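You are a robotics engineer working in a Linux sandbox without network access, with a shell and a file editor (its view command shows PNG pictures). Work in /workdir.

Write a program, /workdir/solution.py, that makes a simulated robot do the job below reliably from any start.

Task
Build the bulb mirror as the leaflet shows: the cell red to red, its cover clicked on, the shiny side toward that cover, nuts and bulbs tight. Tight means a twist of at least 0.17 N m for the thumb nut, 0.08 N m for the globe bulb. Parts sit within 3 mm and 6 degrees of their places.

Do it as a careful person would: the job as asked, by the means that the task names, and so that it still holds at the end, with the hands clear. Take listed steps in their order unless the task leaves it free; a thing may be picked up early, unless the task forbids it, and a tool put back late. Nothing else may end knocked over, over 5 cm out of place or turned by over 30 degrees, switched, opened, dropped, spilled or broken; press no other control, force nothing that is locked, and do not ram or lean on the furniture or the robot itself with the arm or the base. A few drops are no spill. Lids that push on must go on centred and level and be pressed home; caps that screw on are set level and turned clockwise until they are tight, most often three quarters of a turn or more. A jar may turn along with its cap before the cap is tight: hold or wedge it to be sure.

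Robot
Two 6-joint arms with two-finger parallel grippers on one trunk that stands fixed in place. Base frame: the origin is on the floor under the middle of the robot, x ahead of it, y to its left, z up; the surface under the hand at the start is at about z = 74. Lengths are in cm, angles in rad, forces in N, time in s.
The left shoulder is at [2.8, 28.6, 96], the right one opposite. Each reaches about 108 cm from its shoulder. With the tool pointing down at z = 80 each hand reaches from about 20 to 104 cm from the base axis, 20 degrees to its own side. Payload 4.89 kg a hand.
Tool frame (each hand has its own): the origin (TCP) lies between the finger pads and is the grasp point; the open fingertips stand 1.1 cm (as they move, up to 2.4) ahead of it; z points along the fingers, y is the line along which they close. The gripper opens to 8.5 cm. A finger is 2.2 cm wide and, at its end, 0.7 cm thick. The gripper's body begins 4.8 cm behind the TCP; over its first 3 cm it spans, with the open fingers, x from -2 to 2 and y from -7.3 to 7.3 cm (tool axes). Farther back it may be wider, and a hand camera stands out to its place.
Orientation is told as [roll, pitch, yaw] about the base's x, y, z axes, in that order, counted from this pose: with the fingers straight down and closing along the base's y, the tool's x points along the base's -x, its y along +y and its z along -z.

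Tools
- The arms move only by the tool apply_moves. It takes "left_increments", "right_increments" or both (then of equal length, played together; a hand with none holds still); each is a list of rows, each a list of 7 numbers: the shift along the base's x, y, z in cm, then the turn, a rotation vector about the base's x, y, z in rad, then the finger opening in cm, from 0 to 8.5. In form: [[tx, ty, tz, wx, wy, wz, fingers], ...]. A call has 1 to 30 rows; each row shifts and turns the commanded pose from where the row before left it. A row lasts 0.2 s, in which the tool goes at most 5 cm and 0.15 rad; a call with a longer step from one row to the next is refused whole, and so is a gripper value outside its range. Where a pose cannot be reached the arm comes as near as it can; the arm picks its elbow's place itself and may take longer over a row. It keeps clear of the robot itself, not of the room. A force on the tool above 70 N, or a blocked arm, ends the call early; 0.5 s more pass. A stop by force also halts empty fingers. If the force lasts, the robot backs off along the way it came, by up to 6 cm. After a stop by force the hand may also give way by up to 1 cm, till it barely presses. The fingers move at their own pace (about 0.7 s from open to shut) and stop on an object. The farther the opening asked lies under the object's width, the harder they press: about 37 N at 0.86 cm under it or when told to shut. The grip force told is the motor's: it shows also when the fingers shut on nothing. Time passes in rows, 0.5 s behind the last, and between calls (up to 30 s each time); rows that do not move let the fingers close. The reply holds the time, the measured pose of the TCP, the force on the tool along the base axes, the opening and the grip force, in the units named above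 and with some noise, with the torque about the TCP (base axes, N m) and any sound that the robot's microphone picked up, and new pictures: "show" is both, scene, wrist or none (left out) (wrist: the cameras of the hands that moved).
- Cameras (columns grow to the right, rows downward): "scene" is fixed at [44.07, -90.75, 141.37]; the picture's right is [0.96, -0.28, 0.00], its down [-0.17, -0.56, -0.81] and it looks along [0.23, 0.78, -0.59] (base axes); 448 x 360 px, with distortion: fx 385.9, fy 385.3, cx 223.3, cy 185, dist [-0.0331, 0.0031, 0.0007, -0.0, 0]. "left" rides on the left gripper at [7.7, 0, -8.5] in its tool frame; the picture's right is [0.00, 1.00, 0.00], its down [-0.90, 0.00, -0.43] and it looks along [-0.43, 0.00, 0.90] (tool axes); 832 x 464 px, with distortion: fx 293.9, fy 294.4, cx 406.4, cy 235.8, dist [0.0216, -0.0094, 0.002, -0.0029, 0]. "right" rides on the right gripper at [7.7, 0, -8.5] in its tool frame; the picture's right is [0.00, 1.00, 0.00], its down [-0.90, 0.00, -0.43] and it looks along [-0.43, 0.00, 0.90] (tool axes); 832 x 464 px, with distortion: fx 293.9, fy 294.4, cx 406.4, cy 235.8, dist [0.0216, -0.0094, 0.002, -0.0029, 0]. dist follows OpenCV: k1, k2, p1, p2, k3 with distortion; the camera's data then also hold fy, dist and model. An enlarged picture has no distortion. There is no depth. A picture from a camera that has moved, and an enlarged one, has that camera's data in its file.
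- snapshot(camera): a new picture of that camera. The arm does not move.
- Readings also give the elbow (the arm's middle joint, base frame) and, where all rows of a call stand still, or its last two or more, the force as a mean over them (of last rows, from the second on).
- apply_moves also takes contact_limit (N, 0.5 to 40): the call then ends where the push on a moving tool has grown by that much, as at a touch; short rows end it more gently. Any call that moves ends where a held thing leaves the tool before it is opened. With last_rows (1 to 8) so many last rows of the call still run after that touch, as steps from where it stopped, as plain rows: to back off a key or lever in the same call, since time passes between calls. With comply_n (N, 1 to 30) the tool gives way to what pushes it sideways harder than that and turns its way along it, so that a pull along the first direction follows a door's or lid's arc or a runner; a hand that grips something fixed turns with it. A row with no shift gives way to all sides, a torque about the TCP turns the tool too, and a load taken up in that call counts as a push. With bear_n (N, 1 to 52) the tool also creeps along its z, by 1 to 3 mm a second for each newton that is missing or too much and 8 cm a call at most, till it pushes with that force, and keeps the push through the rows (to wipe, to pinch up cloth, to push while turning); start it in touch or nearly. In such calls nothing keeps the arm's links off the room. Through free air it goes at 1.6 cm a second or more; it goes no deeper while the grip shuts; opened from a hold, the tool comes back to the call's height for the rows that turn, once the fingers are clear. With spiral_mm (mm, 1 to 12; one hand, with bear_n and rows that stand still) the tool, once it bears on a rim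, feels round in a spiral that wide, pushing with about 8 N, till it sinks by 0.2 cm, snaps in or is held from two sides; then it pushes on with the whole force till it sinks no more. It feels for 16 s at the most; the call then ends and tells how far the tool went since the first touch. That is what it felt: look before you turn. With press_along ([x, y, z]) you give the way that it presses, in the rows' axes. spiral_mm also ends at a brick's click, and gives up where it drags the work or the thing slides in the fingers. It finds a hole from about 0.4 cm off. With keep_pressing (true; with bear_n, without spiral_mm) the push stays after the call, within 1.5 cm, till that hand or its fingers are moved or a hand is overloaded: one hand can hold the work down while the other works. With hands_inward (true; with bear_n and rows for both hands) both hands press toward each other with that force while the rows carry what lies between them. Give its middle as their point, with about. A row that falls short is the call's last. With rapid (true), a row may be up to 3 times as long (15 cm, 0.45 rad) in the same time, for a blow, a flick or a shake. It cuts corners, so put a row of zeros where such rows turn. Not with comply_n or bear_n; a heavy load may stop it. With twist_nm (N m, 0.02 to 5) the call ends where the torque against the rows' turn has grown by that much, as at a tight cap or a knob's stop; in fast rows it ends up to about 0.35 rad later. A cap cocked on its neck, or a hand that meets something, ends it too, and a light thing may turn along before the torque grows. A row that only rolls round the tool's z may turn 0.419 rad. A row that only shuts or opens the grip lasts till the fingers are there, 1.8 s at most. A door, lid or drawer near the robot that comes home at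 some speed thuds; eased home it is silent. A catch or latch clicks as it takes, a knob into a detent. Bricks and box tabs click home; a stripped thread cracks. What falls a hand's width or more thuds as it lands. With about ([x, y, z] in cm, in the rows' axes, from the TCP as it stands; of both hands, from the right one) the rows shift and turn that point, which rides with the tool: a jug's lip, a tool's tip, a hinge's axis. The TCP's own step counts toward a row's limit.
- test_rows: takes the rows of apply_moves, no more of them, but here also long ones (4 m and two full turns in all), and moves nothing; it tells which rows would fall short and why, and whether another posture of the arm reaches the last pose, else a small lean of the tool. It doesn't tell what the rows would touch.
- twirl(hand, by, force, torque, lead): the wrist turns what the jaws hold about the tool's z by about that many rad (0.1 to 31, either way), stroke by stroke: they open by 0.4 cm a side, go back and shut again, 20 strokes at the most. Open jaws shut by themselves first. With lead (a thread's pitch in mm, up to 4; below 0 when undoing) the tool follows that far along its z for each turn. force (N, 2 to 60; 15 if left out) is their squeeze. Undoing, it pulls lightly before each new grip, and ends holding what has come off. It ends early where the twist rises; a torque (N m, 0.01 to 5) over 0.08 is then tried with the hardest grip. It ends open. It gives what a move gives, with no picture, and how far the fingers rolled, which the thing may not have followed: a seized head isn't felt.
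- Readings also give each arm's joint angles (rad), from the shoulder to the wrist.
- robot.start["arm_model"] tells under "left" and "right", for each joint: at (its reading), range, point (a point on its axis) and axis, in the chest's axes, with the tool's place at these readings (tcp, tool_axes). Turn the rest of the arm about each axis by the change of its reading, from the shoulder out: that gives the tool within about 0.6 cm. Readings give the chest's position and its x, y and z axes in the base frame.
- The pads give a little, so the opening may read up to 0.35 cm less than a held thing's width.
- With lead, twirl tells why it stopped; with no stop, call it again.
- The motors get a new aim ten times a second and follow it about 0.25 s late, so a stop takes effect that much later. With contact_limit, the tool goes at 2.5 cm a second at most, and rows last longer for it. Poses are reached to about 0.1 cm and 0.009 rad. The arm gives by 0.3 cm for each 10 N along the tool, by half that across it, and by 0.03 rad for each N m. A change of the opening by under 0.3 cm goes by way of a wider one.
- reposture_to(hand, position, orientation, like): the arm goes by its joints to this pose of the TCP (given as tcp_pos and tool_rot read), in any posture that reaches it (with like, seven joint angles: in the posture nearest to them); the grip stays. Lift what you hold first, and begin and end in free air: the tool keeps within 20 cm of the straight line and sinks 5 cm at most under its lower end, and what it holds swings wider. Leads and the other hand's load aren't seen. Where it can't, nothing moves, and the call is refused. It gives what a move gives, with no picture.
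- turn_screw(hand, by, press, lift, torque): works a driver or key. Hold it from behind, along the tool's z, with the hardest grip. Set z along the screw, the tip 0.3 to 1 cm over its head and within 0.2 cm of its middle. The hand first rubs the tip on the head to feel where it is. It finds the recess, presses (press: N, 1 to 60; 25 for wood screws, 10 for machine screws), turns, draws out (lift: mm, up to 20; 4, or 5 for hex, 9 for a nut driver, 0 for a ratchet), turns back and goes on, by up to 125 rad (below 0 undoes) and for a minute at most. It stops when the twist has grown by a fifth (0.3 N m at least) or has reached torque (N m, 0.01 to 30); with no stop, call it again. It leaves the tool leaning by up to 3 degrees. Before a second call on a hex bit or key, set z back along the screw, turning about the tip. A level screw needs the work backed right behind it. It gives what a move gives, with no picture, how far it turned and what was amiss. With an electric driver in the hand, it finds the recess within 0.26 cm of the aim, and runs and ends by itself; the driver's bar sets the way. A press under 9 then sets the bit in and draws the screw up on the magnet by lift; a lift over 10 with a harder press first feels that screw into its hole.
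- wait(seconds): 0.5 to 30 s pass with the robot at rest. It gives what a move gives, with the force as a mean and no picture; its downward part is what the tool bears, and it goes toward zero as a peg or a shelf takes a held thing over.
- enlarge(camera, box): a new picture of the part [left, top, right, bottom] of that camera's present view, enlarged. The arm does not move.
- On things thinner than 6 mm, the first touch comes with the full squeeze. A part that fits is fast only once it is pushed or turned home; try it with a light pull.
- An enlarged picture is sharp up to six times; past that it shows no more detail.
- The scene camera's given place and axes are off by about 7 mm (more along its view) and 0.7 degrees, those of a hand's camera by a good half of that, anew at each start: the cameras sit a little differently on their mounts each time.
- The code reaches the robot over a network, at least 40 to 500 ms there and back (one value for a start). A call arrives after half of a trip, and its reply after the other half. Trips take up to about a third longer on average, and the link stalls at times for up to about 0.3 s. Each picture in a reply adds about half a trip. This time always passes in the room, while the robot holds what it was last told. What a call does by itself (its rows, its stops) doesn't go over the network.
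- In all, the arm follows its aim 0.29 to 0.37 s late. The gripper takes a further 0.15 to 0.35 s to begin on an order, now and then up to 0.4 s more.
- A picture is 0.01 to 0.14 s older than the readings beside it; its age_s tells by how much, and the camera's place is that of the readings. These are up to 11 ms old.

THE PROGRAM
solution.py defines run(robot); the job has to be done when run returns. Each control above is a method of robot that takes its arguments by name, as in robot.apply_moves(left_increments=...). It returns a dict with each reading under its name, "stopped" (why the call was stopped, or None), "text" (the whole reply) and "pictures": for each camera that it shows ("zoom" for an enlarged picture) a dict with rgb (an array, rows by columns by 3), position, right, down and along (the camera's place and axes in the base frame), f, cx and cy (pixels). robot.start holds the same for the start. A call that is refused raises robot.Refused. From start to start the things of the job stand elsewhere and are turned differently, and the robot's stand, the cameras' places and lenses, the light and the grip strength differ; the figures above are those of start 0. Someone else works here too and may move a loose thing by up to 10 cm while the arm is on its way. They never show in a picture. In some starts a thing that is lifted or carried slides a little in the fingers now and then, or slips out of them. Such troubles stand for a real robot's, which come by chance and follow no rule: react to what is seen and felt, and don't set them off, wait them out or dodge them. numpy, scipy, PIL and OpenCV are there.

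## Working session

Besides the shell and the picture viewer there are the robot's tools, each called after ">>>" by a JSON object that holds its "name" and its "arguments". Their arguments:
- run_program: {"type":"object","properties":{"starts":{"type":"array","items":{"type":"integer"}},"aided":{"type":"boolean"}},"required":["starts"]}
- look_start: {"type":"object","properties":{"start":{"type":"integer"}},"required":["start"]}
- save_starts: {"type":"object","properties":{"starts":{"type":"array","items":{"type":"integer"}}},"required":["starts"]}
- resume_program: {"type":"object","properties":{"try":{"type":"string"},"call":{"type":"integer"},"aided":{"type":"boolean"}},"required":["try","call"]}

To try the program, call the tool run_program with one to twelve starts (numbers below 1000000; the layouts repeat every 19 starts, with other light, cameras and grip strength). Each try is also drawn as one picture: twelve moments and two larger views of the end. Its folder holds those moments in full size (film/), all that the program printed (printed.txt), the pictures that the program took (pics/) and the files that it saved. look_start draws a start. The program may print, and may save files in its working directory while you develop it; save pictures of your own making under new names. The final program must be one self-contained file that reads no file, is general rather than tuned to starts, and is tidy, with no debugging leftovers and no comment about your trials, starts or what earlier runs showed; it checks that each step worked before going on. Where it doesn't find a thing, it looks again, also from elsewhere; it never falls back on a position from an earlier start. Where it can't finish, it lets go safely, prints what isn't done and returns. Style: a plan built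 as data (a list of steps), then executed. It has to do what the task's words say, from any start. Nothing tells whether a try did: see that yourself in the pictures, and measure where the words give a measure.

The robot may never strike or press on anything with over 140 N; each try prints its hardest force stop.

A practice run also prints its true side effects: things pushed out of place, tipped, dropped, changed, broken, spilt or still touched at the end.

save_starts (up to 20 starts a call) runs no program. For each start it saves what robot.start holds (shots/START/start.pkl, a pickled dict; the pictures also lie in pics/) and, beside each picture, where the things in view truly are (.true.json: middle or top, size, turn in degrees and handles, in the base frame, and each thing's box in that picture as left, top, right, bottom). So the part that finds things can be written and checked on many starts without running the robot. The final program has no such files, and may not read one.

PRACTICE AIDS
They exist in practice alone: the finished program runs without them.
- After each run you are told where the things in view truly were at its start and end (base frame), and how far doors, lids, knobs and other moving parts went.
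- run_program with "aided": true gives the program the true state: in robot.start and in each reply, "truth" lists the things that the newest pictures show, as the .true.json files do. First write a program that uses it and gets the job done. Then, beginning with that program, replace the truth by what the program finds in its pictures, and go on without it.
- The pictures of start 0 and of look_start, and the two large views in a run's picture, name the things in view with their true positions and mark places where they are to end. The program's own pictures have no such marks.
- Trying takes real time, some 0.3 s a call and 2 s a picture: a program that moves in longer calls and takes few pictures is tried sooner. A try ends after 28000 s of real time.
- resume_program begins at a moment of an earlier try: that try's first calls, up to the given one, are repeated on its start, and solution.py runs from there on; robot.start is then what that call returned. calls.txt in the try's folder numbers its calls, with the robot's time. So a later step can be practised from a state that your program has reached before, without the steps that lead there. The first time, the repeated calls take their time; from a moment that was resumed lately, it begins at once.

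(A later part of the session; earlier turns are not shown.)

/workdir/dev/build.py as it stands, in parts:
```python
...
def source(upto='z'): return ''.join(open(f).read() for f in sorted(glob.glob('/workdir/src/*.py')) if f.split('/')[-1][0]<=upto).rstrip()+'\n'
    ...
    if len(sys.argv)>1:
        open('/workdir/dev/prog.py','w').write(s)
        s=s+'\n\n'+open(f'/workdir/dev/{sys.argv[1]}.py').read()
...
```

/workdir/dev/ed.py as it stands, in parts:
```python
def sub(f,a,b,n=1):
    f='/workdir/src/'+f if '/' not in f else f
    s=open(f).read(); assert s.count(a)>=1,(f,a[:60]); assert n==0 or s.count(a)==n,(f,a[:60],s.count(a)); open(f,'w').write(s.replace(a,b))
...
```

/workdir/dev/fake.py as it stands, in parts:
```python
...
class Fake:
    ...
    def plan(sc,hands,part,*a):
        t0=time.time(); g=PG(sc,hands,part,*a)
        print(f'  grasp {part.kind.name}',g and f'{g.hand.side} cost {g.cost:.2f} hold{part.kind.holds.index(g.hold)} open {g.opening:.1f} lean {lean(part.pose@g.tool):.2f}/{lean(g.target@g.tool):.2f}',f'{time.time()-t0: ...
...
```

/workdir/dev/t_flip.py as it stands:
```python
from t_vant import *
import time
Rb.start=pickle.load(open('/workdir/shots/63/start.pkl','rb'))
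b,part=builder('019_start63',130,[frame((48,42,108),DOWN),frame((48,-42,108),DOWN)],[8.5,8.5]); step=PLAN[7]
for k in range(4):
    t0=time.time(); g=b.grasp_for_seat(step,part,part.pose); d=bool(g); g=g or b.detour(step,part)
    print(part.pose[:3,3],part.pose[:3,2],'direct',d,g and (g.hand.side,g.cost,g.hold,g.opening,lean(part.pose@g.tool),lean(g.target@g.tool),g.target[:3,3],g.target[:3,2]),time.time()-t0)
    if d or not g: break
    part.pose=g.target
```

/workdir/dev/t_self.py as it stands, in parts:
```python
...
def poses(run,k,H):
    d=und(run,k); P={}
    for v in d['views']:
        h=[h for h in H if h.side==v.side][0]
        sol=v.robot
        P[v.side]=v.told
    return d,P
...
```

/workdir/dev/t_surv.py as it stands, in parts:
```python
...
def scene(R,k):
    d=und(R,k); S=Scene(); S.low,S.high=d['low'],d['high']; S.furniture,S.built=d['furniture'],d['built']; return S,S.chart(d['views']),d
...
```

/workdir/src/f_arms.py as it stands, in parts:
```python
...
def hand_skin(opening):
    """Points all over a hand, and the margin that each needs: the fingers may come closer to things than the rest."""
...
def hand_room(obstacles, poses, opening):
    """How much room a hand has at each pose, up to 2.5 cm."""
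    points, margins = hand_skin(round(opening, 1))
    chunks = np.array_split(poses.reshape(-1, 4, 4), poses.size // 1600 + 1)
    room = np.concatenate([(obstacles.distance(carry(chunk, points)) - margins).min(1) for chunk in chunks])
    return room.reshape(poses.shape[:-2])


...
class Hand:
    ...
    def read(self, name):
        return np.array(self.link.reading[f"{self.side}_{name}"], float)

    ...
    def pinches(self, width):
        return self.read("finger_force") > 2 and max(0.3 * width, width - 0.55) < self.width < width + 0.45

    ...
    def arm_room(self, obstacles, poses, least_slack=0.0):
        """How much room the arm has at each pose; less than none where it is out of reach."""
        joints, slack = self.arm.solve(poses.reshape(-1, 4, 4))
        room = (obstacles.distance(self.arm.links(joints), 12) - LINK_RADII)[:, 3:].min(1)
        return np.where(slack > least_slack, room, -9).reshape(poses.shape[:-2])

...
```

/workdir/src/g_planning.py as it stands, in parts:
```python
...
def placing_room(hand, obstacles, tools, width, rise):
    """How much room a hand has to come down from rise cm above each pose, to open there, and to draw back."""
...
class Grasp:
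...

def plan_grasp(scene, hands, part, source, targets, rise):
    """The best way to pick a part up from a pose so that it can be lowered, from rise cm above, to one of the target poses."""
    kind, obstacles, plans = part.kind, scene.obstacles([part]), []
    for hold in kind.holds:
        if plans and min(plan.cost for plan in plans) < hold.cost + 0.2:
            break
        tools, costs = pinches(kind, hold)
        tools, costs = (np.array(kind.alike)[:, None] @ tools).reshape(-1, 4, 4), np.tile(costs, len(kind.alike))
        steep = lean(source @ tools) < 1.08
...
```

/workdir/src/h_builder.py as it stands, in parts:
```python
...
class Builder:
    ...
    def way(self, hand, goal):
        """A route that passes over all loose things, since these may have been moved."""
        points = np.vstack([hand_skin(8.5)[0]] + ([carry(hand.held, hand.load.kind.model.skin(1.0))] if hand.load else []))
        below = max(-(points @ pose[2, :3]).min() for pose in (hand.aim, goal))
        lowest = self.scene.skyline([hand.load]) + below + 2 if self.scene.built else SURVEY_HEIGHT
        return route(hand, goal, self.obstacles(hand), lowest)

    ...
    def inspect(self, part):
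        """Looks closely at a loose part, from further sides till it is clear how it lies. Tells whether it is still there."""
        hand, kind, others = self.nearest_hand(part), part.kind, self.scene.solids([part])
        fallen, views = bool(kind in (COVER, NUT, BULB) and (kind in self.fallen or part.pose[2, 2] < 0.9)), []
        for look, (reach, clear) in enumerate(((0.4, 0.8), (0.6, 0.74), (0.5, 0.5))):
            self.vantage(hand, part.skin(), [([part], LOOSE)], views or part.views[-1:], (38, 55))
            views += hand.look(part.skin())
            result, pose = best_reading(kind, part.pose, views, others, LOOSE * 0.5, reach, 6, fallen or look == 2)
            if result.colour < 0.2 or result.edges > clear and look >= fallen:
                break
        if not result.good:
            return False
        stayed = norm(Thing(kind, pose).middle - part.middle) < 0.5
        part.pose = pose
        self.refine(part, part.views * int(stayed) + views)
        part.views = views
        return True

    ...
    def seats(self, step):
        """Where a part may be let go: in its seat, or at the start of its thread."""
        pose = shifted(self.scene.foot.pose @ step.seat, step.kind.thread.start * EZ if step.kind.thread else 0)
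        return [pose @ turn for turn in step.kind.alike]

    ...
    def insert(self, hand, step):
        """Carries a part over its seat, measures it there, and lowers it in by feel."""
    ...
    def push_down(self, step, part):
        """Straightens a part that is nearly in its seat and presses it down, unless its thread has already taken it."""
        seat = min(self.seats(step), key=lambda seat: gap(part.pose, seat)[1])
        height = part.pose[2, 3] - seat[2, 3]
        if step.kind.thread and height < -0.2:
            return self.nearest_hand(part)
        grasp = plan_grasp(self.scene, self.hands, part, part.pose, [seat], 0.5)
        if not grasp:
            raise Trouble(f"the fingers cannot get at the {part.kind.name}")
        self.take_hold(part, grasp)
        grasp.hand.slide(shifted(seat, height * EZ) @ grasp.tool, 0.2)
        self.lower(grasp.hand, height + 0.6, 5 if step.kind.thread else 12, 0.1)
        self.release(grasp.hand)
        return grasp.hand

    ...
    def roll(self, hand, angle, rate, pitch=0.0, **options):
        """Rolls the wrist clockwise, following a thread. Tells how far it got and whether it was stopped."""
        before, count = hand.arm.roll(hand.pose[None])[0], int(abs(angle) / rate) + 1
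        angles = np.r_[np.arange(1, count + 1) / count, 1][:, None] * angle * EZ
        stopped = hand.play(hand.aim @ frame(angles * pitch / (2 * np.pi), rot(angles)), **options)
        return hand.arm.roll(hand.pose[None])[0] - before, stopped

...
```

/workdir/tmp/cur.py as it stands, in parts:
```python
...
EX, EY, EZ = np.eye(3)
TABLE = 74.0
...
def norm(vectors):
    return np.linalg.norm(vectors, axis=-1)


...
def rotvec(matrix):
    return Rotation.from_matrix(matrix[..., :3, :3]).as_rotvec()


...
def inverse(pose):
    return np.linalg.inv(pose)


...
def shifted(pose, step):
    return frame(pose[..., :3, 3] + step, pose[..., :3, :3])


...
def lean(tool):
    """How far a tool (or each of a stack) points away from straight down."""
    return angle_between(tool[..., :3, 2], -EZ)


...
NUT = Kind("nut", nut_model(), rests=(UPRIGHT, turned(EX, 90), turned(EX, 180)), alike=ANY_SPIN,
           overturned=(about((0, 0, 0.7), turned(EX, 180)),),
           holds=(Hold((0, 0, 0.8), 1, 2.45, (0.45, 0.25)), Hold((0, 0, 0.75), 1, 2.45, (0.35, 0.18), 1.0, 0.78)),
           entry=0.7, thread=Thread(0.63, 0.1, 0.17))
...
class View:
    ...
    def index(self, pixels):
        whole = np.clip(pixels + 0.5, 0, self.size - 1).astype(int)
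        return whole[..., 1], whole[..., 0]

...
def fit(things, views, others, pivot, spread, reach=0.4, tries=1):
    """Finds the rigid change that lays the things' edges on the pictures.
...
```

```bash
cd /workdir; cat src/c_kit.py; cat src/e_scene.py; cat dev/t_vant.py
```

```text
# ---------------------------------------------------------------- the kit
UPRIGHT = np.eye(4)
HALF_TURN = (UPRIGHT, turned(EZ, 180))
QUARTERS = tuple(turned(EZ, angle) for angle in (0, 90, 180, 270))
ANY_SPIN = tuple(turned(EZ, angle) for angle in range(0, 360, 15))


def about(point, turn):
    return frame(point) @ turn @ frame(-np.asarray(point, float))


@dataclass(frozen=True)
class Hold:
    """A way to pinch a part: where, across which of its axes, and how deep the tips may go past that point."""
    point: tuple
    across: int
    width: float
    depths: tuple
    cost: float = 0.0
    aside: float = 0.0  # how far the point lies off the middle of the pads


@dataclass(frozen=True)
class Thread:
    """A thread: how far above its seat the part rests before it is turned, and the twist that makes it tight."""
    start: float
    pitch: float
    tight: float


@dataclass(frozen=True, eq=False)
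class Kind:
    name: str
    model: Model
    rests: tuple = (UPRIGHT,)  # the ways in which it can lie, the usual ones first
    usual: int = 1
    alike: tuple = (UPRIGHT,)  # turns that leave it the same
    mistakable: tuple = (UPRIGHT,)  # turns that leave it looking nearly the same
    overturned: tuple = ()  # more such turns, which only a fall brings about
    holds: tuple = ()
    force: float = np.inf  # how hard the fingers may press on it
    entry: float = 0.0  # the height above its seat at which it first meets its mate
    clicks: bool = False  # whether a catch holds it there
    thread: Thread = None


FOOT = Kind("foot", foot_model(), mistakable=HALF_TURN)
LEAFLET = Kind("leaflet", leaflet_model(), rests=(turned(EX, -30),))
BULB_TRAY = Kind("bulb tray", tray_model("cups"))
FRAME_TRAY = Kind("frame tray", tray_model("clips"))
CELL = Kind("cell", cell_model(), rests=(turned(EY, 90), UPRIGHT, turned(EY, 180)), alike=ANY_SPIN,
            holds=(Hold((0, 0, 0), 1, 1.8, (0.55, 0.35)), Hold((0, 0, 0.9), 1, 1.8, (0.55,), 0.6),
                   Hold((0, 0, -0.9), 1, 1.8, (0.55,), 0.6)), entry=1.4, clicks=True)
COVER = Kind("cover", cover_model(), rests=(UPRIGHT, turned(EX, 90), turned(EY, 90)), alike=HALF_TURN,
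             overturned=(about((0, 0, 1.25), turned(EX, 180)),),
             holds=(Hold((0, 0, 1.7), 1, 3.3, (0.8, 0.4)), Hold((2.4, 0, 1.7), 1, 3.3, (0.8,), 0.8),
                    Hold((0, 0, 1.3), 0, 8.0, (0.7, 0.3), 1.0)), entry=1.7, clicks=True)
POST = Kind("post", post_model(), rests=(UPRIGHT, turned(EX, 90), turned(EY, 90)),
            alike=(UPRIGHT, about((0, 0, 5.5), turned(EX, 180))),
            mistakable=tuple(about((0.2, 0, 0), turn) for turn in ANY_SPIN[::3]),
            holds=(Hold((0.1, 0, 9.0), 1, 2.0, (1.2, 0.6)), Hold((0.2, 0, 9.0), 0, 2.4, (1.2, 0.6), 0.5)),
            entry=14.1)
PANEL = Kind("panel", panel_model(), rests=(turned(EX, 90), turned(EX, -90)), usual=0,
             alike=(UPRIGHT, about((0, 0, 5.45), turned(EY, 180))), mistakable=HALF_TURN,
             holds=(Hold((0, 0, 9.0), 1, 0.5, (1.3, 0.5)), Hold((4, 0, 9.0), 1, 0.5, (1.3,), 0.8),
                    Hold((-4, 0, 9.0), 1, 0.5, (1.3,), 0.8)), entry=11.0)
BAR = Kind("light bar", bar_model(), rests=(UPRIGHT, turned(EX, 90), turned(EX, 180)), alike=HALF_TURN,
           holds=(Hold((0, 0, 0.9), 1, 3.0, (0.55, 0.2, -0.1)), Hold((2.6, 0, 0.9), 1, 3.0, (0.55, 0.2), 0.5),
                  Hold((5.2, 0, 0.9), 1, 3.0, (0.55,), 1.2)), entry=3.1)
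NUT = Kind("nut", nut_model(), rests=(UPRIGHT, turned(EX, 90), turned(EX, 180)), alike=ANY_SPIN,
           overturned=(about((0, 0, 0.7), turned(EX, 180)),),
           holds=(Hold((0, 0, 0.8), 1, 2.45, (0.45, 0.25)), Hold((0, 0, 0.75), 1, 2.45, (0.35, 0.18), 1.0, 0.78)),
           entry=0.7, thread=Thread(0.63, 0.1, 0.17))
BULB = Kind("bulb", bulb_model(), rests=(UPRIGHT, turned(EY, 75)), usual=2, alike=ANY_SPIN,
            holds=(Hold(tuple(GLOBE), 1, 2.8, (1.0, 0.6)),), force=15, entry=0.42, thread=Thread(0.83, 0.25, 0.08))

PANEL_CLIPS = frame((0, 9.2, 0.5))


@dataclass(frozen=True, eq=False)
class Step:
    """One part, and its seat in the foot's frame: x toward the red plate, y from the cell toward the rods."""
    name: str
    kind: Kind
    seat: np.ndarray


PLAN = [
    Step("the cell, red end to the red plate", CELL, frame((0, -2.4, 3.27)) @ turned(EY, 90)),
    Step("the cover", COVER, frame((0, -2.4, 2.24))),
    Step("the first post, groove inward", POST, frame((10, 2, 2.2)) @ turned(EZ, 180)),
    Step("the second post, groove inward", POST, frame((-10, 2, 2.2))),
    Step("the panel, shiny side to the cover", PANEL, frame((0, 2, 2.2))),
    Step("the light bar", BAR, frame((0, 2, 13.2))),
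    Step("the first nut", NUT, frame((10, 2, 14.97))),
    Step("the second nut", NUT, frame((-10, 2, 14.97))),
    Step("the middle bulb", BULB, frame((0, 2, 15.15))),
    Step("the second bulb", BULB, frame((5.2, 2, 15.15))),
    Step("the third bulb", BULB, frame((-5.2, 2, 15.15))),
]


@dataclass(eq=False)
class Thing:
    kind: Kind
    pose: np.ndarray
    views: list = field(default_factory=list)  # pictures that show it where it is now
    awkward: int = 0  # how often the fingers have tried to get at it

    @property
    def middle(self):
        return carry(self.pose, self.kind.model.spots[:, :3].mean(0))

    def skin(self, spacing=0.7):
        return carry(self.pose, self.kind.model.skin(spacing))


def solids_of(things):
    return Solids((thing.kind.model, thing.pose) for thing in things)


def moved(things, change):
    return [Thing(thing.kind, change @ thing.pose) for thing in things]


def offset(kind, pose, place):
    """How far a part is from a place, in cm and rad, whichever way round it may equally sit."""
    if kind.alike is ANY_SPIN:
        return norm(pose[:3, 3] - place[:3, 3]), angle_between(pose[:3, 2], place[:3, 2])
    middle = frame(Thing(kind, UPRIGHT).middle)
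    return min((gap(pose @ turn @ middle, place @ middle) for turn in kind.alike), key=lambda found: found[1])


# ---------------------------------------------------------------- the scene
FACING_THE_ROBOT = range(-134, -45, 4)


class Trouble(Exception):
    """A step did not go as it should; it can be tried anew."""


class NoWay(Trouble):
    """A hand cannot get to where it should; it has not moved."""


class Scene:
    """What is known of the table and of the things on it."""

    def __init__(self):
        self.low, self.high = np.array([20.0, -85.0]), np.array([125.0, 85.0])
        self.furniture, self.built, self.loose = [], [], []
        self.tried = []  # the hands, and their poses, that have gone for loose parts

    @property
    def foot(self):
        return self.built[0]

    @property
    def things(self):
        return self.furniture + self.built + self.loose

    def solids(self, without=()):
        return solids_of(thing for thing in self.things if thing not in without)

    def obstacles(self, without=()):
        """The things, the table, the unknown room beside and behind it, and the robot's trunk."""
        room, (near, right), (far, left) = Model(), self.low, self.high
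        room.solid([near - 1, -150, 0], [200, 150, TABLE])
        room.solid([near - 1, left + 8, 0], [200, 150, 115])
        room.solid([near - 1, -150, 0], [200, right - 8, 115])
        room.solid([far - 1, -150, 0], [200, 150, 200])
        room.solid([-20, -30, 0], [16, 30, 110])
        return Solids([(room, UPRIGHT)] + [(thing.kind.model, thing.pose) for thing in self.things if thing not in without])

    def skyline(self, without=()):
        """The height of the tallest thing that might have been moved."""
        return max((thing.skin()[:, 2].max() for thing in self.built + self.loose if thing not in without), default=TABLE)

    def around(self, step):
        """Points on what is built, near the seat of a step."""
        part = Thing(step.kind, self.foot.pose @ step.seat)
        points = np.vstack([thing.skin() for thing in self.built])
        return points[norm(points - part.middle) < norm(part.skin() - part.middle).max() + 7]

    def find_table(self, views):
        atlas = Atlas(views, self.low, self.high, 1.0)
        green = (atlas.layer("table", TABLE, atlas.clear) > 0.6).astype(np.uint8)
        cells = atlas.grid[cv2.morphologyEx(green, cv2.MORPH_OPEN, np.ones((5, 5))) > 0][:, :2]
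        if len(cells) < 1000:
            raise Trouble("the table is not to be seen")
        self.low, self.high = cells.min(0), cells.max(0)

    def chart(self, views):
        return Atlas(views, self.low, self.high)

    def find_furniture(self, atlas):
        """Finds the leaflet on its stand and the trays. They only matter as obstacles."""
        before, self.furniture = self.furniture, []
        for kinds in ([LEAFLET], [BULB_TRAY, FRAME_TRAY]):
            pose, others = lying(kinds[0], kinds[0].rests[0], TABLE), self.solids()
            found = atlas.search([Thing(kinds[0], pose)], self.built, FACING_THE_ROBOT, len(kinds), 20)
            places = [change @ pose for score, change in found if score > 0.35]
            guesses = [[(thing.kind, thing.pose) for thing in before if thing.kind in kinds]]
            guesses += [zip(order, places) for order in permutations(kinds)]
            readings = [[(kind, *best_reading(kind, place, atlas.views, others, ON_TABLE, 1.0, 4)) for kind, place in guess]
                        for guess in guesses]
            best = max(readings, key=lambda reading: sum(result.edges for _, result, _ in reading))
            self.furniture += [Thing(kind, place) for kind, _, place in best]

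    def find_foot(self, atlas):
        """Looks for the foot, with what is built on it; tells whether it was found."""
        built = moved(self.built, frame(TABLE * EZ) @ inverse(self.foot.pose)) if self.built else [Thing(FOOT, frame(TABLE * EZ))]
        places = [place for count in {1, len(built)} for place in atlas.search(built[:count], self.furniture, range(0, 360, 4), 3)]
        guesses = [moved(built, change @ turn) for score, change in places if score > 0.15 for turn in FOOT.mistakable]
        others, found = self.solids(self.built), []
        for guess in guesses + [self.built] * bool(self.built):
            result = fit(guess, atlas.views, others, guess[0].pose, ON_TABLE, 0.9)
            found.append((result, moved(guess, result.change)))
        result, placed = max(found, key=lambda entry: entry[0].score, default=(Fit(UPRIGHT), None))
        if result.score < 0.5:
            return False
        self.built = self.built or placed
        for thing, there in zip(self.built, placed):
            thing.pose = there.pose
        return True

    def guesses(self, kind, atlas, count, anyhow):
        """Poses at which the colours suggest a part: lying as usual, or anyhow and also on top of the foot."""
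        trays = sorted((thing for thing in self.furniture if thing.kind is not LEAFLET), key=lambda tray: tray.kind is BULB_TRAY)
        found = [(1.0, tray.pose @ turn @ PANEL_CLIPS) for turn in QUARTERS[:4 if anyhow else 1] for tray in trays if kind is PANEL]
        found += [(0.3, self.foot.pose @ step.seat) for step in PLAN[len(self.built) - 1:][:3] if anyhow and step.kind is kind]
        floors = (0.25, 2.2, 4.7) if anyhow else (0.25, 0.95) if kind is BAR else (0.25,)
        for rest, floor in product(kind.rests if anyhow else kind.rests[:kind.usual], floors):
            pose = lying(kind, rest, TABLE + floor)
            turns = [0] if kind.alike is ANY_SPIN and abs(rest[2, 2]) > 0.99 else range(0, 360, 5 if kind in (BAR, PANEL) else 12)
            for score, change in atlas.search([Thing(kind, pose)], self.things, turns, 2 * count + 1):
                on_foot = (np.abs(carry(inverse(self.foot.pose), change[:3, 3])[:2]) < (12, 5)).all()
                on_tray = any(np.abs(carry(inverse(tray.pose), change[:3, 3])[:2]).max() < 12 for tray in trays)
                if score > 0.2 and (floor < 1 or on_foot):
                    found.append((score, shifted(change @ pose, (0.5 * on_tray - 0.25) * (floor < 1) * EZ)))
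        return [pose for _, pose in sorted(found, key=lambda entry: -entry[0])[:3 * count + 9 * anyhow + 2]]

    def find_parts(self, kind, atlas, count, anyhow=False):
        """Adds up to count loose parts of a kind that are not known yet, and returns them."""
        others, places, found = self.solids(), [], []
        for pose in self.guesses(kind, atlas, count, anyhow):
            if anyhow or kind.usual > 1 or sum(place[0][0].edges > 0.8 for place in places) < count:
                reading = best_reading(kind, pose, atlas.views, others, LOOSE, 0.6, 5)
                part = Thing(kind, reading[1])
                if reading[0].good and part.skin()[:, 2].min() > TABLE - 0.8:
                    same = [place for place in places if norm(Thing(kind, place[0][1]).middle - part.middle) < 2.0]
                    if same:
                        same[0].append(reading)
                    else:
                        places.append([reading])
        for _, pose in ranked([ranked(place)[0] for place in places]):
            part = Thing(kind, pose, list(atlas.views))
            apart = np.median(self.solids().distance(carry(pose, kind.model.spots[:, :3]))) > 0.2
            if len(found) < count and apart:
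                found.append(part)
                self.loose.append(part)
        return found

    def free_spots(self, part, shoulders):
        """The bare stretches of table that are farthest from everything else: in easy reach of each shoulder, and of both."""
        low, high = np.maximum(self.low + 9, (38, -48)), np.minimum(self.high - 9, (82, 48))
        spots = lattice(np.arange(low[0], high[0], 2), np.arange(low[1], high[1], 2), [TABLE + 0.4])
        room = self.solids([part]).distance(spots, 12) - 0.03 * norm(spots - part.middle)
        stretches = [np.maximum(0, norm(spots[:, :2] - shoulder[:2]) - 70) for shoulder in shoulders]
        best = [(room - 0.5 * stretch).argmax() for stretch in (*stretches, np.max(stretches, 0))]
        return sorted(spots[np.unique(best)] * [1, 1, 0], key=lambda spot: norm(spot - part.middle))


from t_bulb import *
class Rb:
    Refused=Exception
    start=pickle.load(open('/workdir/shots/3/start.pkl','rb'))
def builder(R,k,poses,widths):
    d=und(R,k); b=Builder(Rb); S=b.scene; S.low,S.high=d['low'],d['high']; T=d['things']; i=[t.kind for t in T].index(FOOT)
    S.furniture=T[:i]; rest=T[i:]; S.built=[t for t in rest if t.kind is FOOT or any(s.kind is t.kind and offset(t.kind,t.pose,T[i].pose@s.seat)[0]<.3 for s in PLAN)]; S.loose=[t for t in rest if t not in S.built]
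    for h,p,w in zip(b.hands,poses,widths):
        b.link.reading[h.side+'_tcp_pos']=p[:3,3]; b.link.reading[h.side+'_tool_rot']=Rotation.from_matrix(p[:3,:3]@DOWN).as_euler('xyz'); b.link.reading[h.side+'_grip_width']=w; h.aim=p
    return b,d['part']
if __name__=='__main__':
    b,part=builder(R,111,[l.told@inverse(MOUNT0),r.told@inverse(MOUNT0)],[2.76,8.5]); hand,w=b.hands
    part.pose=frame(hand.aim[:3,3]+[-.2,.2,-4.4]); hand.load=part; hand.held=inverse(hand.aim)@part.pose; step=PLAN[8]
    def travel(h,p): print('go',p[:3,3],lean(p))
    b.travel=travel; way=b.way
    def way2(h,p):
        o=way(h,p); v=h.view_from(p); print('way',p[:3,3],o is not None,len(visible_edges(v,[part],b.scene.solids([part]))[0]),np.degrees(angle_between(v.eye-part.middle,EZ)).round()); return o
    b.way=way2; kn=cur.knowledge; L=[]
    def k2(view,things,others,spread):
        o=kn(view,things,others,spread); L.append((view.eye,things[0].kind.name,o,len(visible_edges(view,things,others)[0]))); return o
    cur.knowledge=k2
    b.vantage(w,np.vstack([part.skin(),b.scene.around(step)]),[([part],LOOSE),(b.scene.built,FOOT_SLID)],A[:1],sweep=shifted(hand.aim,np.linspace(0,-3.2,3)[:,None]*EZ))
    P=[x for x in L if x[1]=='bulb']; F=[x for x in L if x[1]=='foot']; ld=lambda m:np.linalg.slogdet(np.eye(6)+m)[1]
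    for p,f in list(zip(P,F))[1:]: print(p[0],p[3],f[3],round(ld(P[0][2]+p[2])-ld(P[0][2]),1),round(ld(F[0][2]+f[2])-ld(F[0][2]),1))
```

```bash
cd /workdir; cat src/f_arms.py; cat src/a_geometry.py src/_head.py
```

```text
# ---------------------------------------------------------------- the arms
ROLL_LIMIT = 2.88
SHARP = 0.035  # the size of a pixel, on the thing looked at, that will do for measuring
LINK_RADII = np.array([7.0] * 5 + [7.5] * 3 + [6.0] * 9 + [6.3] * 4 + [4.5] * 2)
CAMERA = camera_model()


class Arm:
    """An arm's kinematics, for many poses at once. The last joint rolls the tool about its own axis."""

    def __init__(self, model, chest):
        self.moving = np.flatnonzero(np.any(model["axis"], 1))
        self.home, self.limits = (np.array(model[key])[self.moving] for key in ("at", "range"))
        self.points = carry(chest, np.array(model["point"])[self.moving])
        self.axes = unit(np.array(model["axis"])[self.moving]) @ chest[:3, :3].T
        self.tool = chest @ frame(model["tcp"], rot(rotvec(np.array(model["tool_axes"]).T)))
        self.clockwise = np.sign(self.axes[5] @ self.tool[:3, 2])

    def chain(self, joints):
        """The joints' points and axes, and the tool's pose."""
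        link, points, axes = frame(np.zeros((len(joints), 3))), [], []
        for point, axis, angle in zip(self.points, self.axes, (joints - self.home).T):
            points.append(carry(link, point))
            axes.append(link[:, :3, :3] @ axis)
            turn = rot(angle[:, None] * axis)
            link = link @ frame(point - turn @ point, turn)
        return np.stack(points, 1), np.stack(axes, 1), link @ self.tool

    def solve(self, poses):
        """Joint angles for tool poses, and the slack that is left (rad) till a joint nears its limit or the arm its full stretch."""
        joints = np.tile(self.home, (len(poses), 1))
        for _ in range(24):
            points, axes, tool = self.chain(joints)
            ahead, axes = tool[:, None, :3, 2], axes[:, :5]
            miss = np.hstack([poses[:, :3, 3] - tool[:, :3, 3], 25 * np.cross(tool[:, :3, 2], poses[:, :3, 2])])
            if norm(miss).max() < 1e-3:
                break
            slopes = np.concatenate([np.cross(axes, tool[:, None, :3, 3] - points[:, :5]),
                                     25 * (axes - ahead * (axes * ahead).sum(2, keepdims=True))], 2)
            step = np.linalg.solve(slopes @ slopes.swapaxes(1, 2) + 2 * np.eye(5), slopes @ miss[..., None])[..., 0]
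            joints[:, :5] += step * np.minimum(1, 0.3 / (np.abs(step).max(1, keepdims=True) + 1e-12))
        roll = np.arctan2((poses[:, :3, 0] * tool[:, :3, 1]).sum(1), (poses[:, :3, 0] * tool[:, :3, 0]).sum(1))
        joints[:, 5] = wrap(joints[:, 5] + self.clockwise * roll)
        slack = np.c_[joints - self.limits[:, 0] - 0.05, self.limits[:, 1] - 0.05 - joints, joints[:, 2] - 0.3, 2.66 - joints[:, 2],
                      np.abs(np.sin(joints[:, 4])) - 0.35, ROLL_LIMIT + 0.1 - np.abs(joints[:, 5])].min(1)
        return joints, np.where(norm(miss) < 0.05, slack, np.minimum(slack, 0) - 0.2 * norm(miss))

    def roll(self, poses):
        """How far the wrist is rolled clockwise at these poses."""
        return self.clockwise * self.solve(poses)[0][:, 5]

    def rolled(self, poses, rolls):
        """The same poses with the wrist rolled to given angles."""
        return poses @ frame(axes=rot((rolls - self.roll(poses))[:, None] * EZ))

    def links(self, joints):
        """Middles of the balls (LINK_RADII) that enclose the arm."""
        points, _, tool = self.chain(joints)
        top, flange = carry(tool, [0, 0, -24]), carry(tool, [0, 0, -15])
        inward = unit(points[:, 1] - points[:, 0])
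        limbs = ((points[:, 1], points[:, 2] + 13 * inward, 5), (points[:, 2] + 22 * inward, points[:, 2] + inward, 3),
                 (points[:, 2], points[:, 3], 9), (points[:, 3], points[:, 4], 2), (points[:, 4], top, 2), (top, flange, 2))
        return np.stack([start + (end - start) * (k + 1) / count for start, end, count in limbs for k in range(count)], 1)


@lru_cache(maxsize=None)
def hand_skin(opening):
    """Points all over a hand, and the margin that each needs: the fingers may come closer to things than the rest."""
    model = Model()
    model.solids = gripper_model(opening).solids[[0, 1, 3, 4]]
    fingers, body = model.skin(0.6), np.vstack([gripper_model(opening).skin(1.3), CAMERA.skin(1.3)])
    points = np.vstack([fingers, body[body[:, 2] < tip_reach(opening) - 4.2]])
    return points, np.where(np.arange(len(points)) < len(fingers), 0, 0.45)


def hand_room(obstacles, poses, opening):
    """How much room a hand has at each pose, up to 2.5 cm."""
    points, margins = hand_skin(round(opening, 1))
    chunks = np.array_split(poses.reshape(-1, 4, 4), poses.size // 1600 + 1)
    room = np.concatenate([(obstacles.distance(carry(chunk, points)) - margins).min(1) for chunk in chunks])
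    return room.reshape(poses.shape[:-2])


def backed_off(poses, distances):
    """Each pose drawn back along its tool's axis by each distance."""
    return poses[..., None, :, :] @ frame(-np.array(distances, float)[:, None] * EZ)


class Hand:
    """One arm with its gripper and camera: its readings, its plain moves and its pictures."""

    def __init__(self, link, side):
        self.link, self.side, self.camera = link, side, Camera()
        start = link.reading
        self.arm = Arm(start["arm_model"][side], frame(start["chest position"], np.array(start["chest axes"]).T))
        self.aim, self.opening = self.pose, min(8.5, self.width)
        self.lens = start["pictures"][side]
        self.mount = inverse(self.pose) @ View(self.lens, self.camera, None).told
        self.load, self.hold = None, None  # the part in the fingers, and its Hold
        self.held, self.source = None, None  # its pose in the tool's frame, and the pose that it was taken from

    def read(self, name):
        return np.array(self.link.reading[f"{self.side}_{name}"], float)

    @property
    def pose(self):
        return frame(self.read("tcp_pos"), Rotation.from_euler("xyz", self.read("tool_rot")).as_matrix() @ DOWN)

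    @property
    def width(self):
        return float(self.read("grip_width"))

    @property
    def other(self):
        return next(hand for hand in self.link.hands if hand is not self)

    def pinches(self, width):
        return self.read("finger_force") > 2 and max(0.3 * width, width - 0.55) < self.width < width + 0.45

    def bulk(self, pose=None, camera=True):
        """The arm and hand as placed models, now or at another pose."""
        pose, links = self.pose if pose is None else pose, Model()
        for middle, radius in zip(self.arm.links(self.arm.solve(pose[None])[0])[0], LINK_RADII):
            links.solid(middle - radius, middle + radius, BALL)
        return [(gripper_model(round(self.width, 1)), pose)] + [(CAMERA, pose), (links, UPRIGHT)] * camera

    def arm_room(self, obstacles, poses, least_slack=0.0):
        """How much room the arm has at each pose; less than none where it is out of reach."""
        joints, slack = self.arm.solve(poses.reshape(-1, 4, 4))
        room = (obstacles.distance(self.arm.links(joints), 12) - LINK_RADII)[:, 3:].min(1)
        return np.where(slack > least_slack, room, -9).reshape(poses.shape[:-2])

    def play(self, poses, **options):
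        """Runs through the poses, one to a row. Tells whether the move was stopped or fell short.

        The arm strays a little on a long way and jitters at each stop, so the aim is drawn toward where it arrives."""
        start, stopped = self.aim, False
        for first in range(0, len(poses), 30):
            rows = []
            for pose in poses[first:first + 30]:
                rows.append([*map(float, pose[:3, 3] - self.aim[:3, 3]), *map(float, rotvec(pose @ inverse(self.aim))), self.opening])
                self.aim = pose
            stopped = bool(self.link.call("apply_moves", **{f"{self.side}_increments": rows}, **options)["stopped"])
            if not stopped and gap(self.pose, self.aim)[0] > 0.9:
                self.link.call("wait", seconds=1)
                stopped = gap(self.pose, self.aim)[0] > 0.9
            if stopped:
                self.aim = self.pose
                break
        self.aim = shifted(self.aim, min(1, 0.45 + gap(start, self.aim)[0] / 12) * (self.pose - self.aim)[:3, 3])
        if self.load:
            self.load.pose = self.pose @ self.held
        return stopped

    def way_to(self, goal, step):
        distance, angle = gap(self.aim, goal)
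        return between(self.aim, goal, int(max(distance / step, angle / 0.14)) + 1)

    def slide(self, goal, step=2.0, **options):
        """Goes straight to a pose. Tells whether the move was stopped."""
        return self.play([*self.way_to(goal, step), goal], **options)

    def rest(self, rows=2):
        self.play([self.aim] * rows)

    def settle(self, goal):
        """Makes sure that the hand has come to the goal."""
        for _ in range(3):
            distance, angle = gap(self.pose, goal)
            if distance < 0.9 and angle < 0.025:
                return
            self.rest(3)
            self.aim = self.pose
            if gap(self.aim, goal)[0] < 3:
                self.slide(goal, 1.0)
        self.aim = self.pose
        raise Trouble(f"the {self.side} arm did not reach its goal")

    def grip(self, opening):
        """Moves the fingers and waits till they are there, or press on something."""
        closing, self.opening = opening < self.width, float(np.clip(opening, 0, 8.5))
        for _ in range(4):
            self.rest(3)
            if abs(self.width - self.opening) < 0.12 or (closing and self.read("finger_force") > 2):
                return

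    def pinch(self, width, force):
        """Closes the fingers on a thing of a known width, with about that force or with all they have."""
        self.grip(max(0, width - 0.1 - 1.05 * force / self.link.strength))

    def let_go(self, opening):
        self.load = None
        self.grip(opening)

    def view_from(self, pose, picture=None, robot=None):
        """A picture as a view; without one, the view that the camera would have from a pose."""
        view = View(picture or self.lens, self.camera, Solids(self.bulk(pose, False) + (robot or self.other.bulk())))
        if picture is None:
            view.told = pose @ self.mount
        return view

    def glance(self):
        return self.view_from(self.pose, self.link.call("snapshot", camera=self.side)["pictures"][self.side])

    def look(self, points):
        """Enlarged pictures that, side by side, show what is to be seen of some points."""
        whole, views = self.view_from(self.pose), []
        seen = whole.sees(points)
        points = points[seen] if seen.any() else points
        pixels = np.clip(whole.project(points), 0, whole.size)
        zoom = np.clip(np.median(norm(points - whole.eye)) / whole.focal[0] / SHARP, 1, 6)
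        low, span = pixels.min(0) - 16, np.ptp(pixels, axis=0) + 32
        counts = np.clip(np.ceil(span * zoom / whole.size - 0.4), 1, (2, 3))
        half = np.clip(span / counts / 2 + 2, whole.size / 12, whole.size / 2 - 1)
        for tile, filled in zip(*np.unique((pixels - low) * counts // span, axis=0, return_counts=True)):
            if filled > 0.06 * len(points):
                middle = np.clip(low + (tile + 0.5) * span / counts, half, whole.size - 1 - half)
                box = [int(edge) for edge in (*(middle - half), *(middle + half))]
                views.append(self.view_from(self.pose, self.link.call("enlarge", camera=self.side, box=box)["pictures"]["zoom"]))
        return views


class Link:
    """The line to the robot, and its latest readings."""

    def __init__(self, robot):
        self.robot, self.reading, self.sounds = robot, dict(robot.start), ""
        self.strength = 15.0  # the hardest grip read so far
        self.hands = [Hand(self, side) for side in ("left", "right")]

    def call(self, control, **arguments):
        try:
            reply = getattr(self.robot, control)(**arguments)
        except self.robot.Refused as refusal:
            for hand in self.hands:
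                hand.aim = hand.pose
            raise Trouble(f"the robot refused a call: {refusal}") from refusal
        self.reading.update(reply)
        self.sounds += str(reply.get("heard") or "")
        self.strength = max(self.strength, *(hand.read("finger_force") for hand in self.hands))
        return reply


# ---------------------------------------------------------------- geometry
EX, EY, EZ = np.eye(3)
TABLE = 74.0
DOWN = np.diag([-1.0, 1.0, -1.0])


def norm(vectors):
    return np.linalg.norm(vectors, axis=-1)


def unit(vectors):
    vectors = np.asarray(vectors, float)
    return vectors / (norm(vectors)[..., None] + 1e-12)


def rot(vector):
    return Rotation.from_rotvec(vector).as_matrix()


def rotvec(matrix):
    return Rotation.from_matrix(matrix[..., :3, :3]).as_rotvec()


def frame(place=(0, 0, 0), axes=np.eye(3)):
    """A pose as a 4 x 4 matrix, or a stack of them."""
    pose = np.zeros(np.broadcast_shapes(np.shape(place)[:-1], np.shape(axes)[:-2]) + (4, 4))
    pose[..., :3, :3], pose[..., :3, 3], pose[..., 3, 3] = axes, place, 1
    return pose


def turned(axis, degrees):
    return frame(axes=rot(np.radians(degrees) * axis))


def inverse(pose):
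    return np.linalg.inv(pose)


def carry(pose, points):
    """Points given in a pose's frame (or in each of a stack of poses), in the outer frame."""
    points = np.asarray(points, float)
    origin = pose[..., :3, 3]
    return points @ np.swapaxes(pose[..., :3, :3], -1, -2) + (origin if points.ndim == 1 else origin[..., None, :])


def shifted(pose, step):
    return frame(pose[..., :3, 3] + step, pose[..., :3, :3])


def twist(change):
    return frame(change[:3], rot(change[3:6]))


def wrap(angle):
    return (angle + np.pi) % (2 * np.pi) - np.pi


def angle_between(a, b):
    return np.arccos(np.clip((unit(a) * unit(b)).sum(-1), -1, 1))


def lean(tool):
    """How far a tool (or each of a stack) points away from straight down."""
    return angle_between(tool[..., :3, 2], -EZ)


def gap(a, b):
    """Distance and angle between two poses."""
    return norm(a[:3, 3] - b[:3, 3]), norm(rotvec(b @ inverse(a)))


def between(a, b, count):
    """Poses on the straight way from a to b, without a."""
    share = np.arange(1, count + 1)[:, None] / count
    return frame(a[:3, 3] + share * (b[:3, 3] - a[:3, 3]), rot(share * rotvec(b @ inverse(a))) @ a[:3, :3])


def circle(count):
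    angles = (np.arange(count) + 0.5) * 2 * np.pi / count
    return np.stack([np.cos(angles), np.sin(angles), 0 * angles], 1)


def lattice(*axes):
    return np.array(list(product(*axes)), float)


"""Builds the bulb mirror: cell, cover, posts, panel, light bar, nuts and bulbs onto its foot.

Every part is described by a small solid model. The hand cameras are calibrated on the foot, parts are
found by colour and measured by fitting the models' edges, and each part is measured once more in the
fingers, by both hands' cameras, before it is put in. Lengths are in cm, angles in rad.
"""
from dataclasses import dataclass, field
from functools import lru_cache
from itertools import permutations, product

import cv2
import numpy as np
from scipy.ndimage import gaussian_filter1d
from scipy.spatial.transform import Rotation
```

```bash
cd /workdir; cat dev/ed.py; cat > tmp/e.py <<'EOF'
import sys; sys.path.insert(0,'/workdir/dev')
from ed import *
s=open('/workdir/src/g_planning.py').read()
i=s.index('def plan_grasp(')
s=s[:i]+'''def approaches(scene, obstacles, picks, width):
    """What it costs to bring the open fingers to each pose, and how far they open for it: not at all where they do not fit."""
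    costs, openings = lean(picks) + np.abs(picks[:, 2, 1]), np.zeros(len(picks))
    for _, pose in scene.tried:
        costs += 0.4 * ((norm(picks[:, :3, 3] - pose[:3, 3]) < 0.6) & (norm(rotvec(picks @ inverse(pose))) < 0.3))
    fitting = hand_room(obstacles, picks, width) > 0.1
    for extra, penalty in ((1.5, 0), (0.7, 0.3)):
        untried, opening = np.flatnonzero(fitting & (openings == 0)), min(8.5, width + extra)
        if len(untried):
            room = hand_room(obstacles, backed_off(picks[untried], (0, 0.9, 2.5, 4.5, 7)), opening)
            openings[untried] = opening * (room.min(1) > 0.12)
            costs[untried] += (penalty + 0.6 * np.maximum(0, 1 - room[:, 1:].min(1))) * (room.min(1) > 0.12)
    return costs, openings


def plan_grasp(scene, hands, part, source, targets, rise):
    """The best way to pick a part up from a pose so that it can be lowered, from rise cm above, to one of the target poses.

    Each pinch can be made, and let go, from any side on which the part is alike."""
    kind, obstacles, plans = part.kind, scene.obstacles([part]), []
    for hold in kind.holds:
        if plans and min(plan.cost for plan in plans) < hold.cost + 0.2:
            break
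        ways, prices = pinches(kind, hold)
        tools, places = np.array(kind.alike)[:, None] @ ways, np.array(targets)[:, None] @ ways
        placeable = (lean(places) < 0.9) & (np.abs(places[..., 2, 1]) < 0.2)
        placeable[placeable] = places[placeable][:, 2, 3] - hang(places[placeable], hand_skin(hold.width)[0]) > TABLE + 0.1
        turn, way = np.nonzero((lean(source @ tools) < 1.08) & placeable.any(0))
        if not len(way):
            continue
        tools = tools[turn, way]
        picks = source @ tools
        costs, openings = approaches(scene, obstacles, picks, hold.width)
        for hand in hands if openings.any() else ():
            usable = openings > 0
            usable[usable] = np.minimum(hand.arm_room(obstacles, backed_off(picks[usable], (0, 6.5))).min(1),
                                        hand.arm_room(obstacles, shifted(picks[usable], 12 * EZ))) > 0.5
            side = 0.012 * abs(source[1, 3] - hand.arm.points[0, 1])
            side += 0.3 * sum(who is hand and norm(pose[:3, 3] - picks[:, :3, 3]).min() < 1 for who, pose in scene.tried)
            effort = np.where(usable, prices[way] + costs + side + 0.03 * np.abs(hand.arm.roll(picks)), np.inf)
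            best = np.where(way == np.arange(len(ways))[:, None], effort, np.inf).argmin(1)
            total = np.where(placeable & (way[best] == np.arange(len(ways))), effort[best] + 1.5 * lean(places), np.inf)
            order = np.argsort(total, axis=None)[:min(720, np.isfinite(total).sum())]
            for first in range(0, len(order), 60):
                chosen = np.unravel_index(order[first:first + 60], total.shape)
                ends, pick = places[chosen], best[chosen[1]]
                room = placing_room(hand, obstacles, ends, hold.width, rise)
                cost = total[chosen] + 0.5 * np.maximum(0, 1 - room) + 0.03 * np.abs(hand.arm.roll(ends))
                plans += [Grasp(cost[k], hand, hold, openings[pick[k]], tools[pick[k]], ends[k] @ inverse(tools[pick[k]]))
                          for k in np.flatnonzero(room > 0.1)]
                if (room > 0.1).any():
                    break
    return min(plans, key=lambda plan: plan.cost, default=None)


'''
open('/workdir/src/g_planning.py','w').write(s)
sub('/workdir/src/f_arms.py','''def backed_off(''','''def hang(poses, points):
    """How far points that are given in the tool's frame reach under its origin, at each pose."""
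    return -(poses[..., 2, :3] @ points.T).min(-1)


def backed_off(''')
sub('/workdir/src/h_builder.py','''below = max(-(points @ pose[2, :3]).min() for pose in (hand.aim, goal))''','''below = hang(np.stack([hand.aim, goal]), points).max()''')
sub('/workdir/src/h_builder.py','part.pose, [seat], 0.5)','part.pose, self.seats(step), 0.5)')
sub('/workdir/src/h_builder.py','reach, 6, fallen or look == 2)','reach, 6, fallen or look == 2 or kind is NUT)')
EOF
cp -r src tmp/src_v20; python tmp/e.py; cat dev/t_bulb.py | head -20; cat dev/build.py
```

```text
def sub(f,a,b,n=1):
    f='/workdir/src/'+f if '/' not in f else f
    s=open(f).read(); assert s.count(a)>=1,(f,a[:60]); assert n==0 or s.count(a)==n,(f,a[:60],s.count(a)); open(f,'w').write(s.replace(a,b))
def cut(f,a,z,b):
    f='/workdir/src/'+f if '/' not in f else f
    s=open(f).read(); i=s.index(a); j=s.index(z,i) if z else len(s); open(f,'w').write(s[:i]+b+s[j:])
from und import *
import copy
R='016_start22'
def redo(v,box0,n,box):
    sc=lambda b:min(832/(b[2]-b[0]),464/(b[3]-b[1])); mid=lambda b:np.array([b[0]+b[2],b[1]+b[3]])/2
    w=copy.copy(v); w.cache={}; w.rgb=cv2.imread(f'{rundir(R)}/dump/v{n}.png')[...,::-1]; w.size=np.array(w.rgb.shape[1::-1])
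    def m(b):
        h=np.array([416,232])/sc(b); return np.clip(mid(b),h,np.array([832,464])-h)
    w.focal=v.focal/sc(box0)*sc(box); w.centre=((v.centre+.5-[416,232])/sc(box0)+m(box0)-m(box))*sc(box)+[416,232]-.5; return w
d=und(R,113); r,l=d['views']
A=[redo(l,[286,91,552,315],570,[334,232,473,347]),redo(r,[251,329,390,433],571,[230,385,368,463])]
B=[redo(l,[286,91,552,315],573,[334,230,473,339]),redo(r,[251,329,390,433],574,[232,385,370,463])]
others=solids_of(d['things'])
if __name__=='__main__':
    tool=l.told@inverse(MOUNT0); print(tool[:3,3])
    part=Thing(BULB,frame(tool[:3,3]+[0,0,-4.42])); ims=[]
    for V in (A,B):
        for spread in (GLOBE_IN_FINGERS,GLOBE_IN_FINGERS*[1,1,1,.2,.2,.2]):
            for tries in (1,4):
                res=fit([part],V,others,frame(carry(part.pose,GLOBE),tool[:3,:3]),spread,.4,tries); p=res.change@part.pose
import glob,sys
def source(upto='z'): return ''.join(open(f).read() for f in sorted(glob.glob('/workdir/src/*.py')) if f.split('/')[-1][0]<=upto).rstrip()+'\n'
if __name__=='__main__':
    s=source()
    if len(sys.argv)>1:
        open('/workdir/dev/prog.py','w').write(s)
        s=s+'\n\n'+open(f'/workdir/dev/{sys.argv[1]}.py').read()
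    open('/workdir/solution.py','w').write(s); compile(s,'solution.py','exec'); print(len(s.splitlines()),'lines')
```

```bash
cd /workdir/dev; export OMP_NUM_THREADS=1 OPENBLAS_NUM_THREADS=1; head -20 und.py; cat t_g.py; (timeout 500 python t_flip.py > ../tmp/o1.txt 2>&1 &) ; timeout 500 python t_g.py; sleep 20; cat ../tmp/o1.txt
```

```text
"load dumps of a run with the current source"
from lib import *
import cur
KINDS={k.name:k for k in vars(cur).values() if isinstance(k,Kind)}
class U(pickle.Unpickler):
    def persistent_load(s,p):
        c=s.__dict__.setdefault('c',{})
        if p[0]=='kind': return KINDS[p[1]]
        if p[0]=='hold': return Hold(*p[1:])
        if p[0]=='thing': return c.setdefault(p[1],Thing(KINDS[p[2]],p[3]))
        if p[0]=='solids': o=Solids([]); vars(o).update(p[1]); return o
        if p[0]=='fit': return Fit(**p[1])
        v=View.__new__(View); v.file,v.told=p[1:3]; v.camera=c.setdefault(p[9],Camera(p[3],p[4])); v.focal,v.centre,v.distortion=p[5:8]; v.robot=Solids([]); vars(v.robot).update(p[8])
        v.rgb=cv2.imread(v.file)[...,::-1]; v.size=np.array(v.rgb.shape[1::-1]); v.cache={}; v.side=p[9]; return v
def rundir(r): return glob.glob(f'/workdir/runs/{r}')[0]
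def und(r,k): return U(open(f'{rundir(r)}/dump/{k}.pkl','rb')).load()
def draw(view,things,others):
    im=np.ascontiguousarray(view.rgb[...,::-1]).copy(); e=measure_edges(view,things,others,.1)
    for u,ok in zip(view.project(e.points),e.matched): cv2.circle(im,tuple(int(a) for a in np.round(u*8)),12,(0,255,0) if ok else (0,0,255),-1,cv2.LINE_AA,3)
    h,w=im.shape[:2]; k=min(464/h,832/w); im=cv2.resize(im,None,fx=k,fy=k,interpolation=cv2.INTER_AREA); return np.pad(im,((0,464-im.shape[0]),(0,832-im.shape[1]),(0,0)))
from t_vant import *
R='023_start13'
Rb.start=pickle.load(open(f'/workdir/runs/{R}/dump/start.pkl','rb'))
b,part=builder(R,304,[frame((48,42,108),DOWN),frame((48,-42,108),DOWN)],[8.5,8.5]); step=PLAN[6]
for t in b.scene.things: print(t.kind.name,t.pose[:3,3],round(yaw(t.pose)))
O=b.scene.obstacles([part]); seat=b.seats(step)[0]; print(seat[:3,3])
for h in b.hands:
    g=plan_grasp(b.scene,[h],part,part.pose,b.seats(step),b.rise_over(step)+1.5); print(h.side,g and (g.cost,g.hold,lean(part.pose@g.tool),lean(g.target@g.tool)))
    for nm,p in (('pick',part.pose[:3,3]),('seat',seat[:3,3])):
        P=np.array([frame(p+2.8*EZ,(t[:3,:3]@DOWN)) for t in ANY_SPIN[::2]]); print(nm,h.arm_room(O,P).round(1),h.arm.solve(P)[1].round(2),hand_room(O,P,4).round(1))
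t0=time.time(); g=b.detour(step,part); print(g.hand.side,g.cost,g.target[:3,3],time.time()-t0)
leaflet [76.52  8.59 74.  ] -90
bulb tray [ 58.77 -15.06  74.  ] -88
frame tray [59.25 41.98 74.  ] -84
foot [65.43 11.13 74.  ] 86
cover [ 54.95 -37.2   73.95] -10
panel [68.4  42.77 74.64] -83
post [62.29 35.33 74.53] -176
post [60.79 49.2  74.58] -175
light bar [52.17 20.11 74.55] -100
cell [52.16 -9.35 75.31] 96
bulb [45.63 -6.61 75.33] -5
bulb [ 52.45 -17.78  74.47] 0
bulb [ 43.77 -23.5   74.03] 0
nut [ 80.95 -29.36  73.98] 0
[64.09 21.24 89.6 ]
left (np.float64(3.6546805656510974), Hold(point=(0, 0, 0.75), across=1, width=2.45, depths=(0.35, 0.18), cost=1.0, aside=0.78), np.float64(0.7066624958417104), np.float64(0.6981317008001159))
pick [-9. -9. -9. -9. -9. -9. -9. -9. -9. -9. -9. -9.] [-2.11 -2.11 -2.11 -2.11 -2.11 -2.11 -2.11 -2.11 -2.11 -2.11 -2.11 -2.11] [0.5 0.5 0.5 0.5 0.5 0.5 0.5 0.5 0.5 0.5 0.5 0.5]
seat [ 4.5  4.5  4.5  4.5  4.5  4.5 -9.   4.5  4.5  4.5  4.5  4.5] [ 0.65  0.65  0.65  0.65  0.65  0.24 -0.04  0.49  0.65  0.65  0.65  0.65] [1.7 1.7 1.7 1.7 1.7 1.7 1.7 1.7 1.7 1.7 1.7 1.7]
right (np.float64(0.6777635623729507), Hold(point=(0, 0, 0.8), across=1, width=2.45, depths=(0.45, 0.25), cost=0.0, aside=0.0), np.float64(0.1697629286424588), np.float64(0.1745329252107753))
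pick [ 4.5  4.5  4.5  4.5  4.5  4.5 -9.   4.5  4.5  4.5  4.5  4.5] [ 0.65  0.65  0.65  0.65  0.65  0.35 -0.15  0.37  0.65  0.65  0.65  0.65] [0.5 0.5 0.5 0.5 0.5 0.5 0.5 0.5 0.5 0.5 0.5 0.5]
seat [-2. -2. -2. -2. -2. -2. -2. -9. -2. -2. -2. -2.] [ 0.34  0.34  0.34  0.34  0.34  0.34  0.34 -0.01  0.21  0.34  0.34  0.34] [1.7 1.7 1.7 1.7 1.7 1.7 1.7 1.7 1.7 1.7 1.7 1.7]
right 2.0571901551309177 [ 76. -39.  74.] 3.6719651222229004
```

```bash
cd /workdir/dev; sleep 30; cat ../tmp/o1.txt; ps aux | grep t_flip | head -3
```

```text
agent     8370  0.0  0.0   7696  3236 ?        S    06:08   0:00 timeout 500 python t_flip.py
agent     8393  0.0  0.0   4320  2640 ?        S    06:09   0:00 grep t_flip
```

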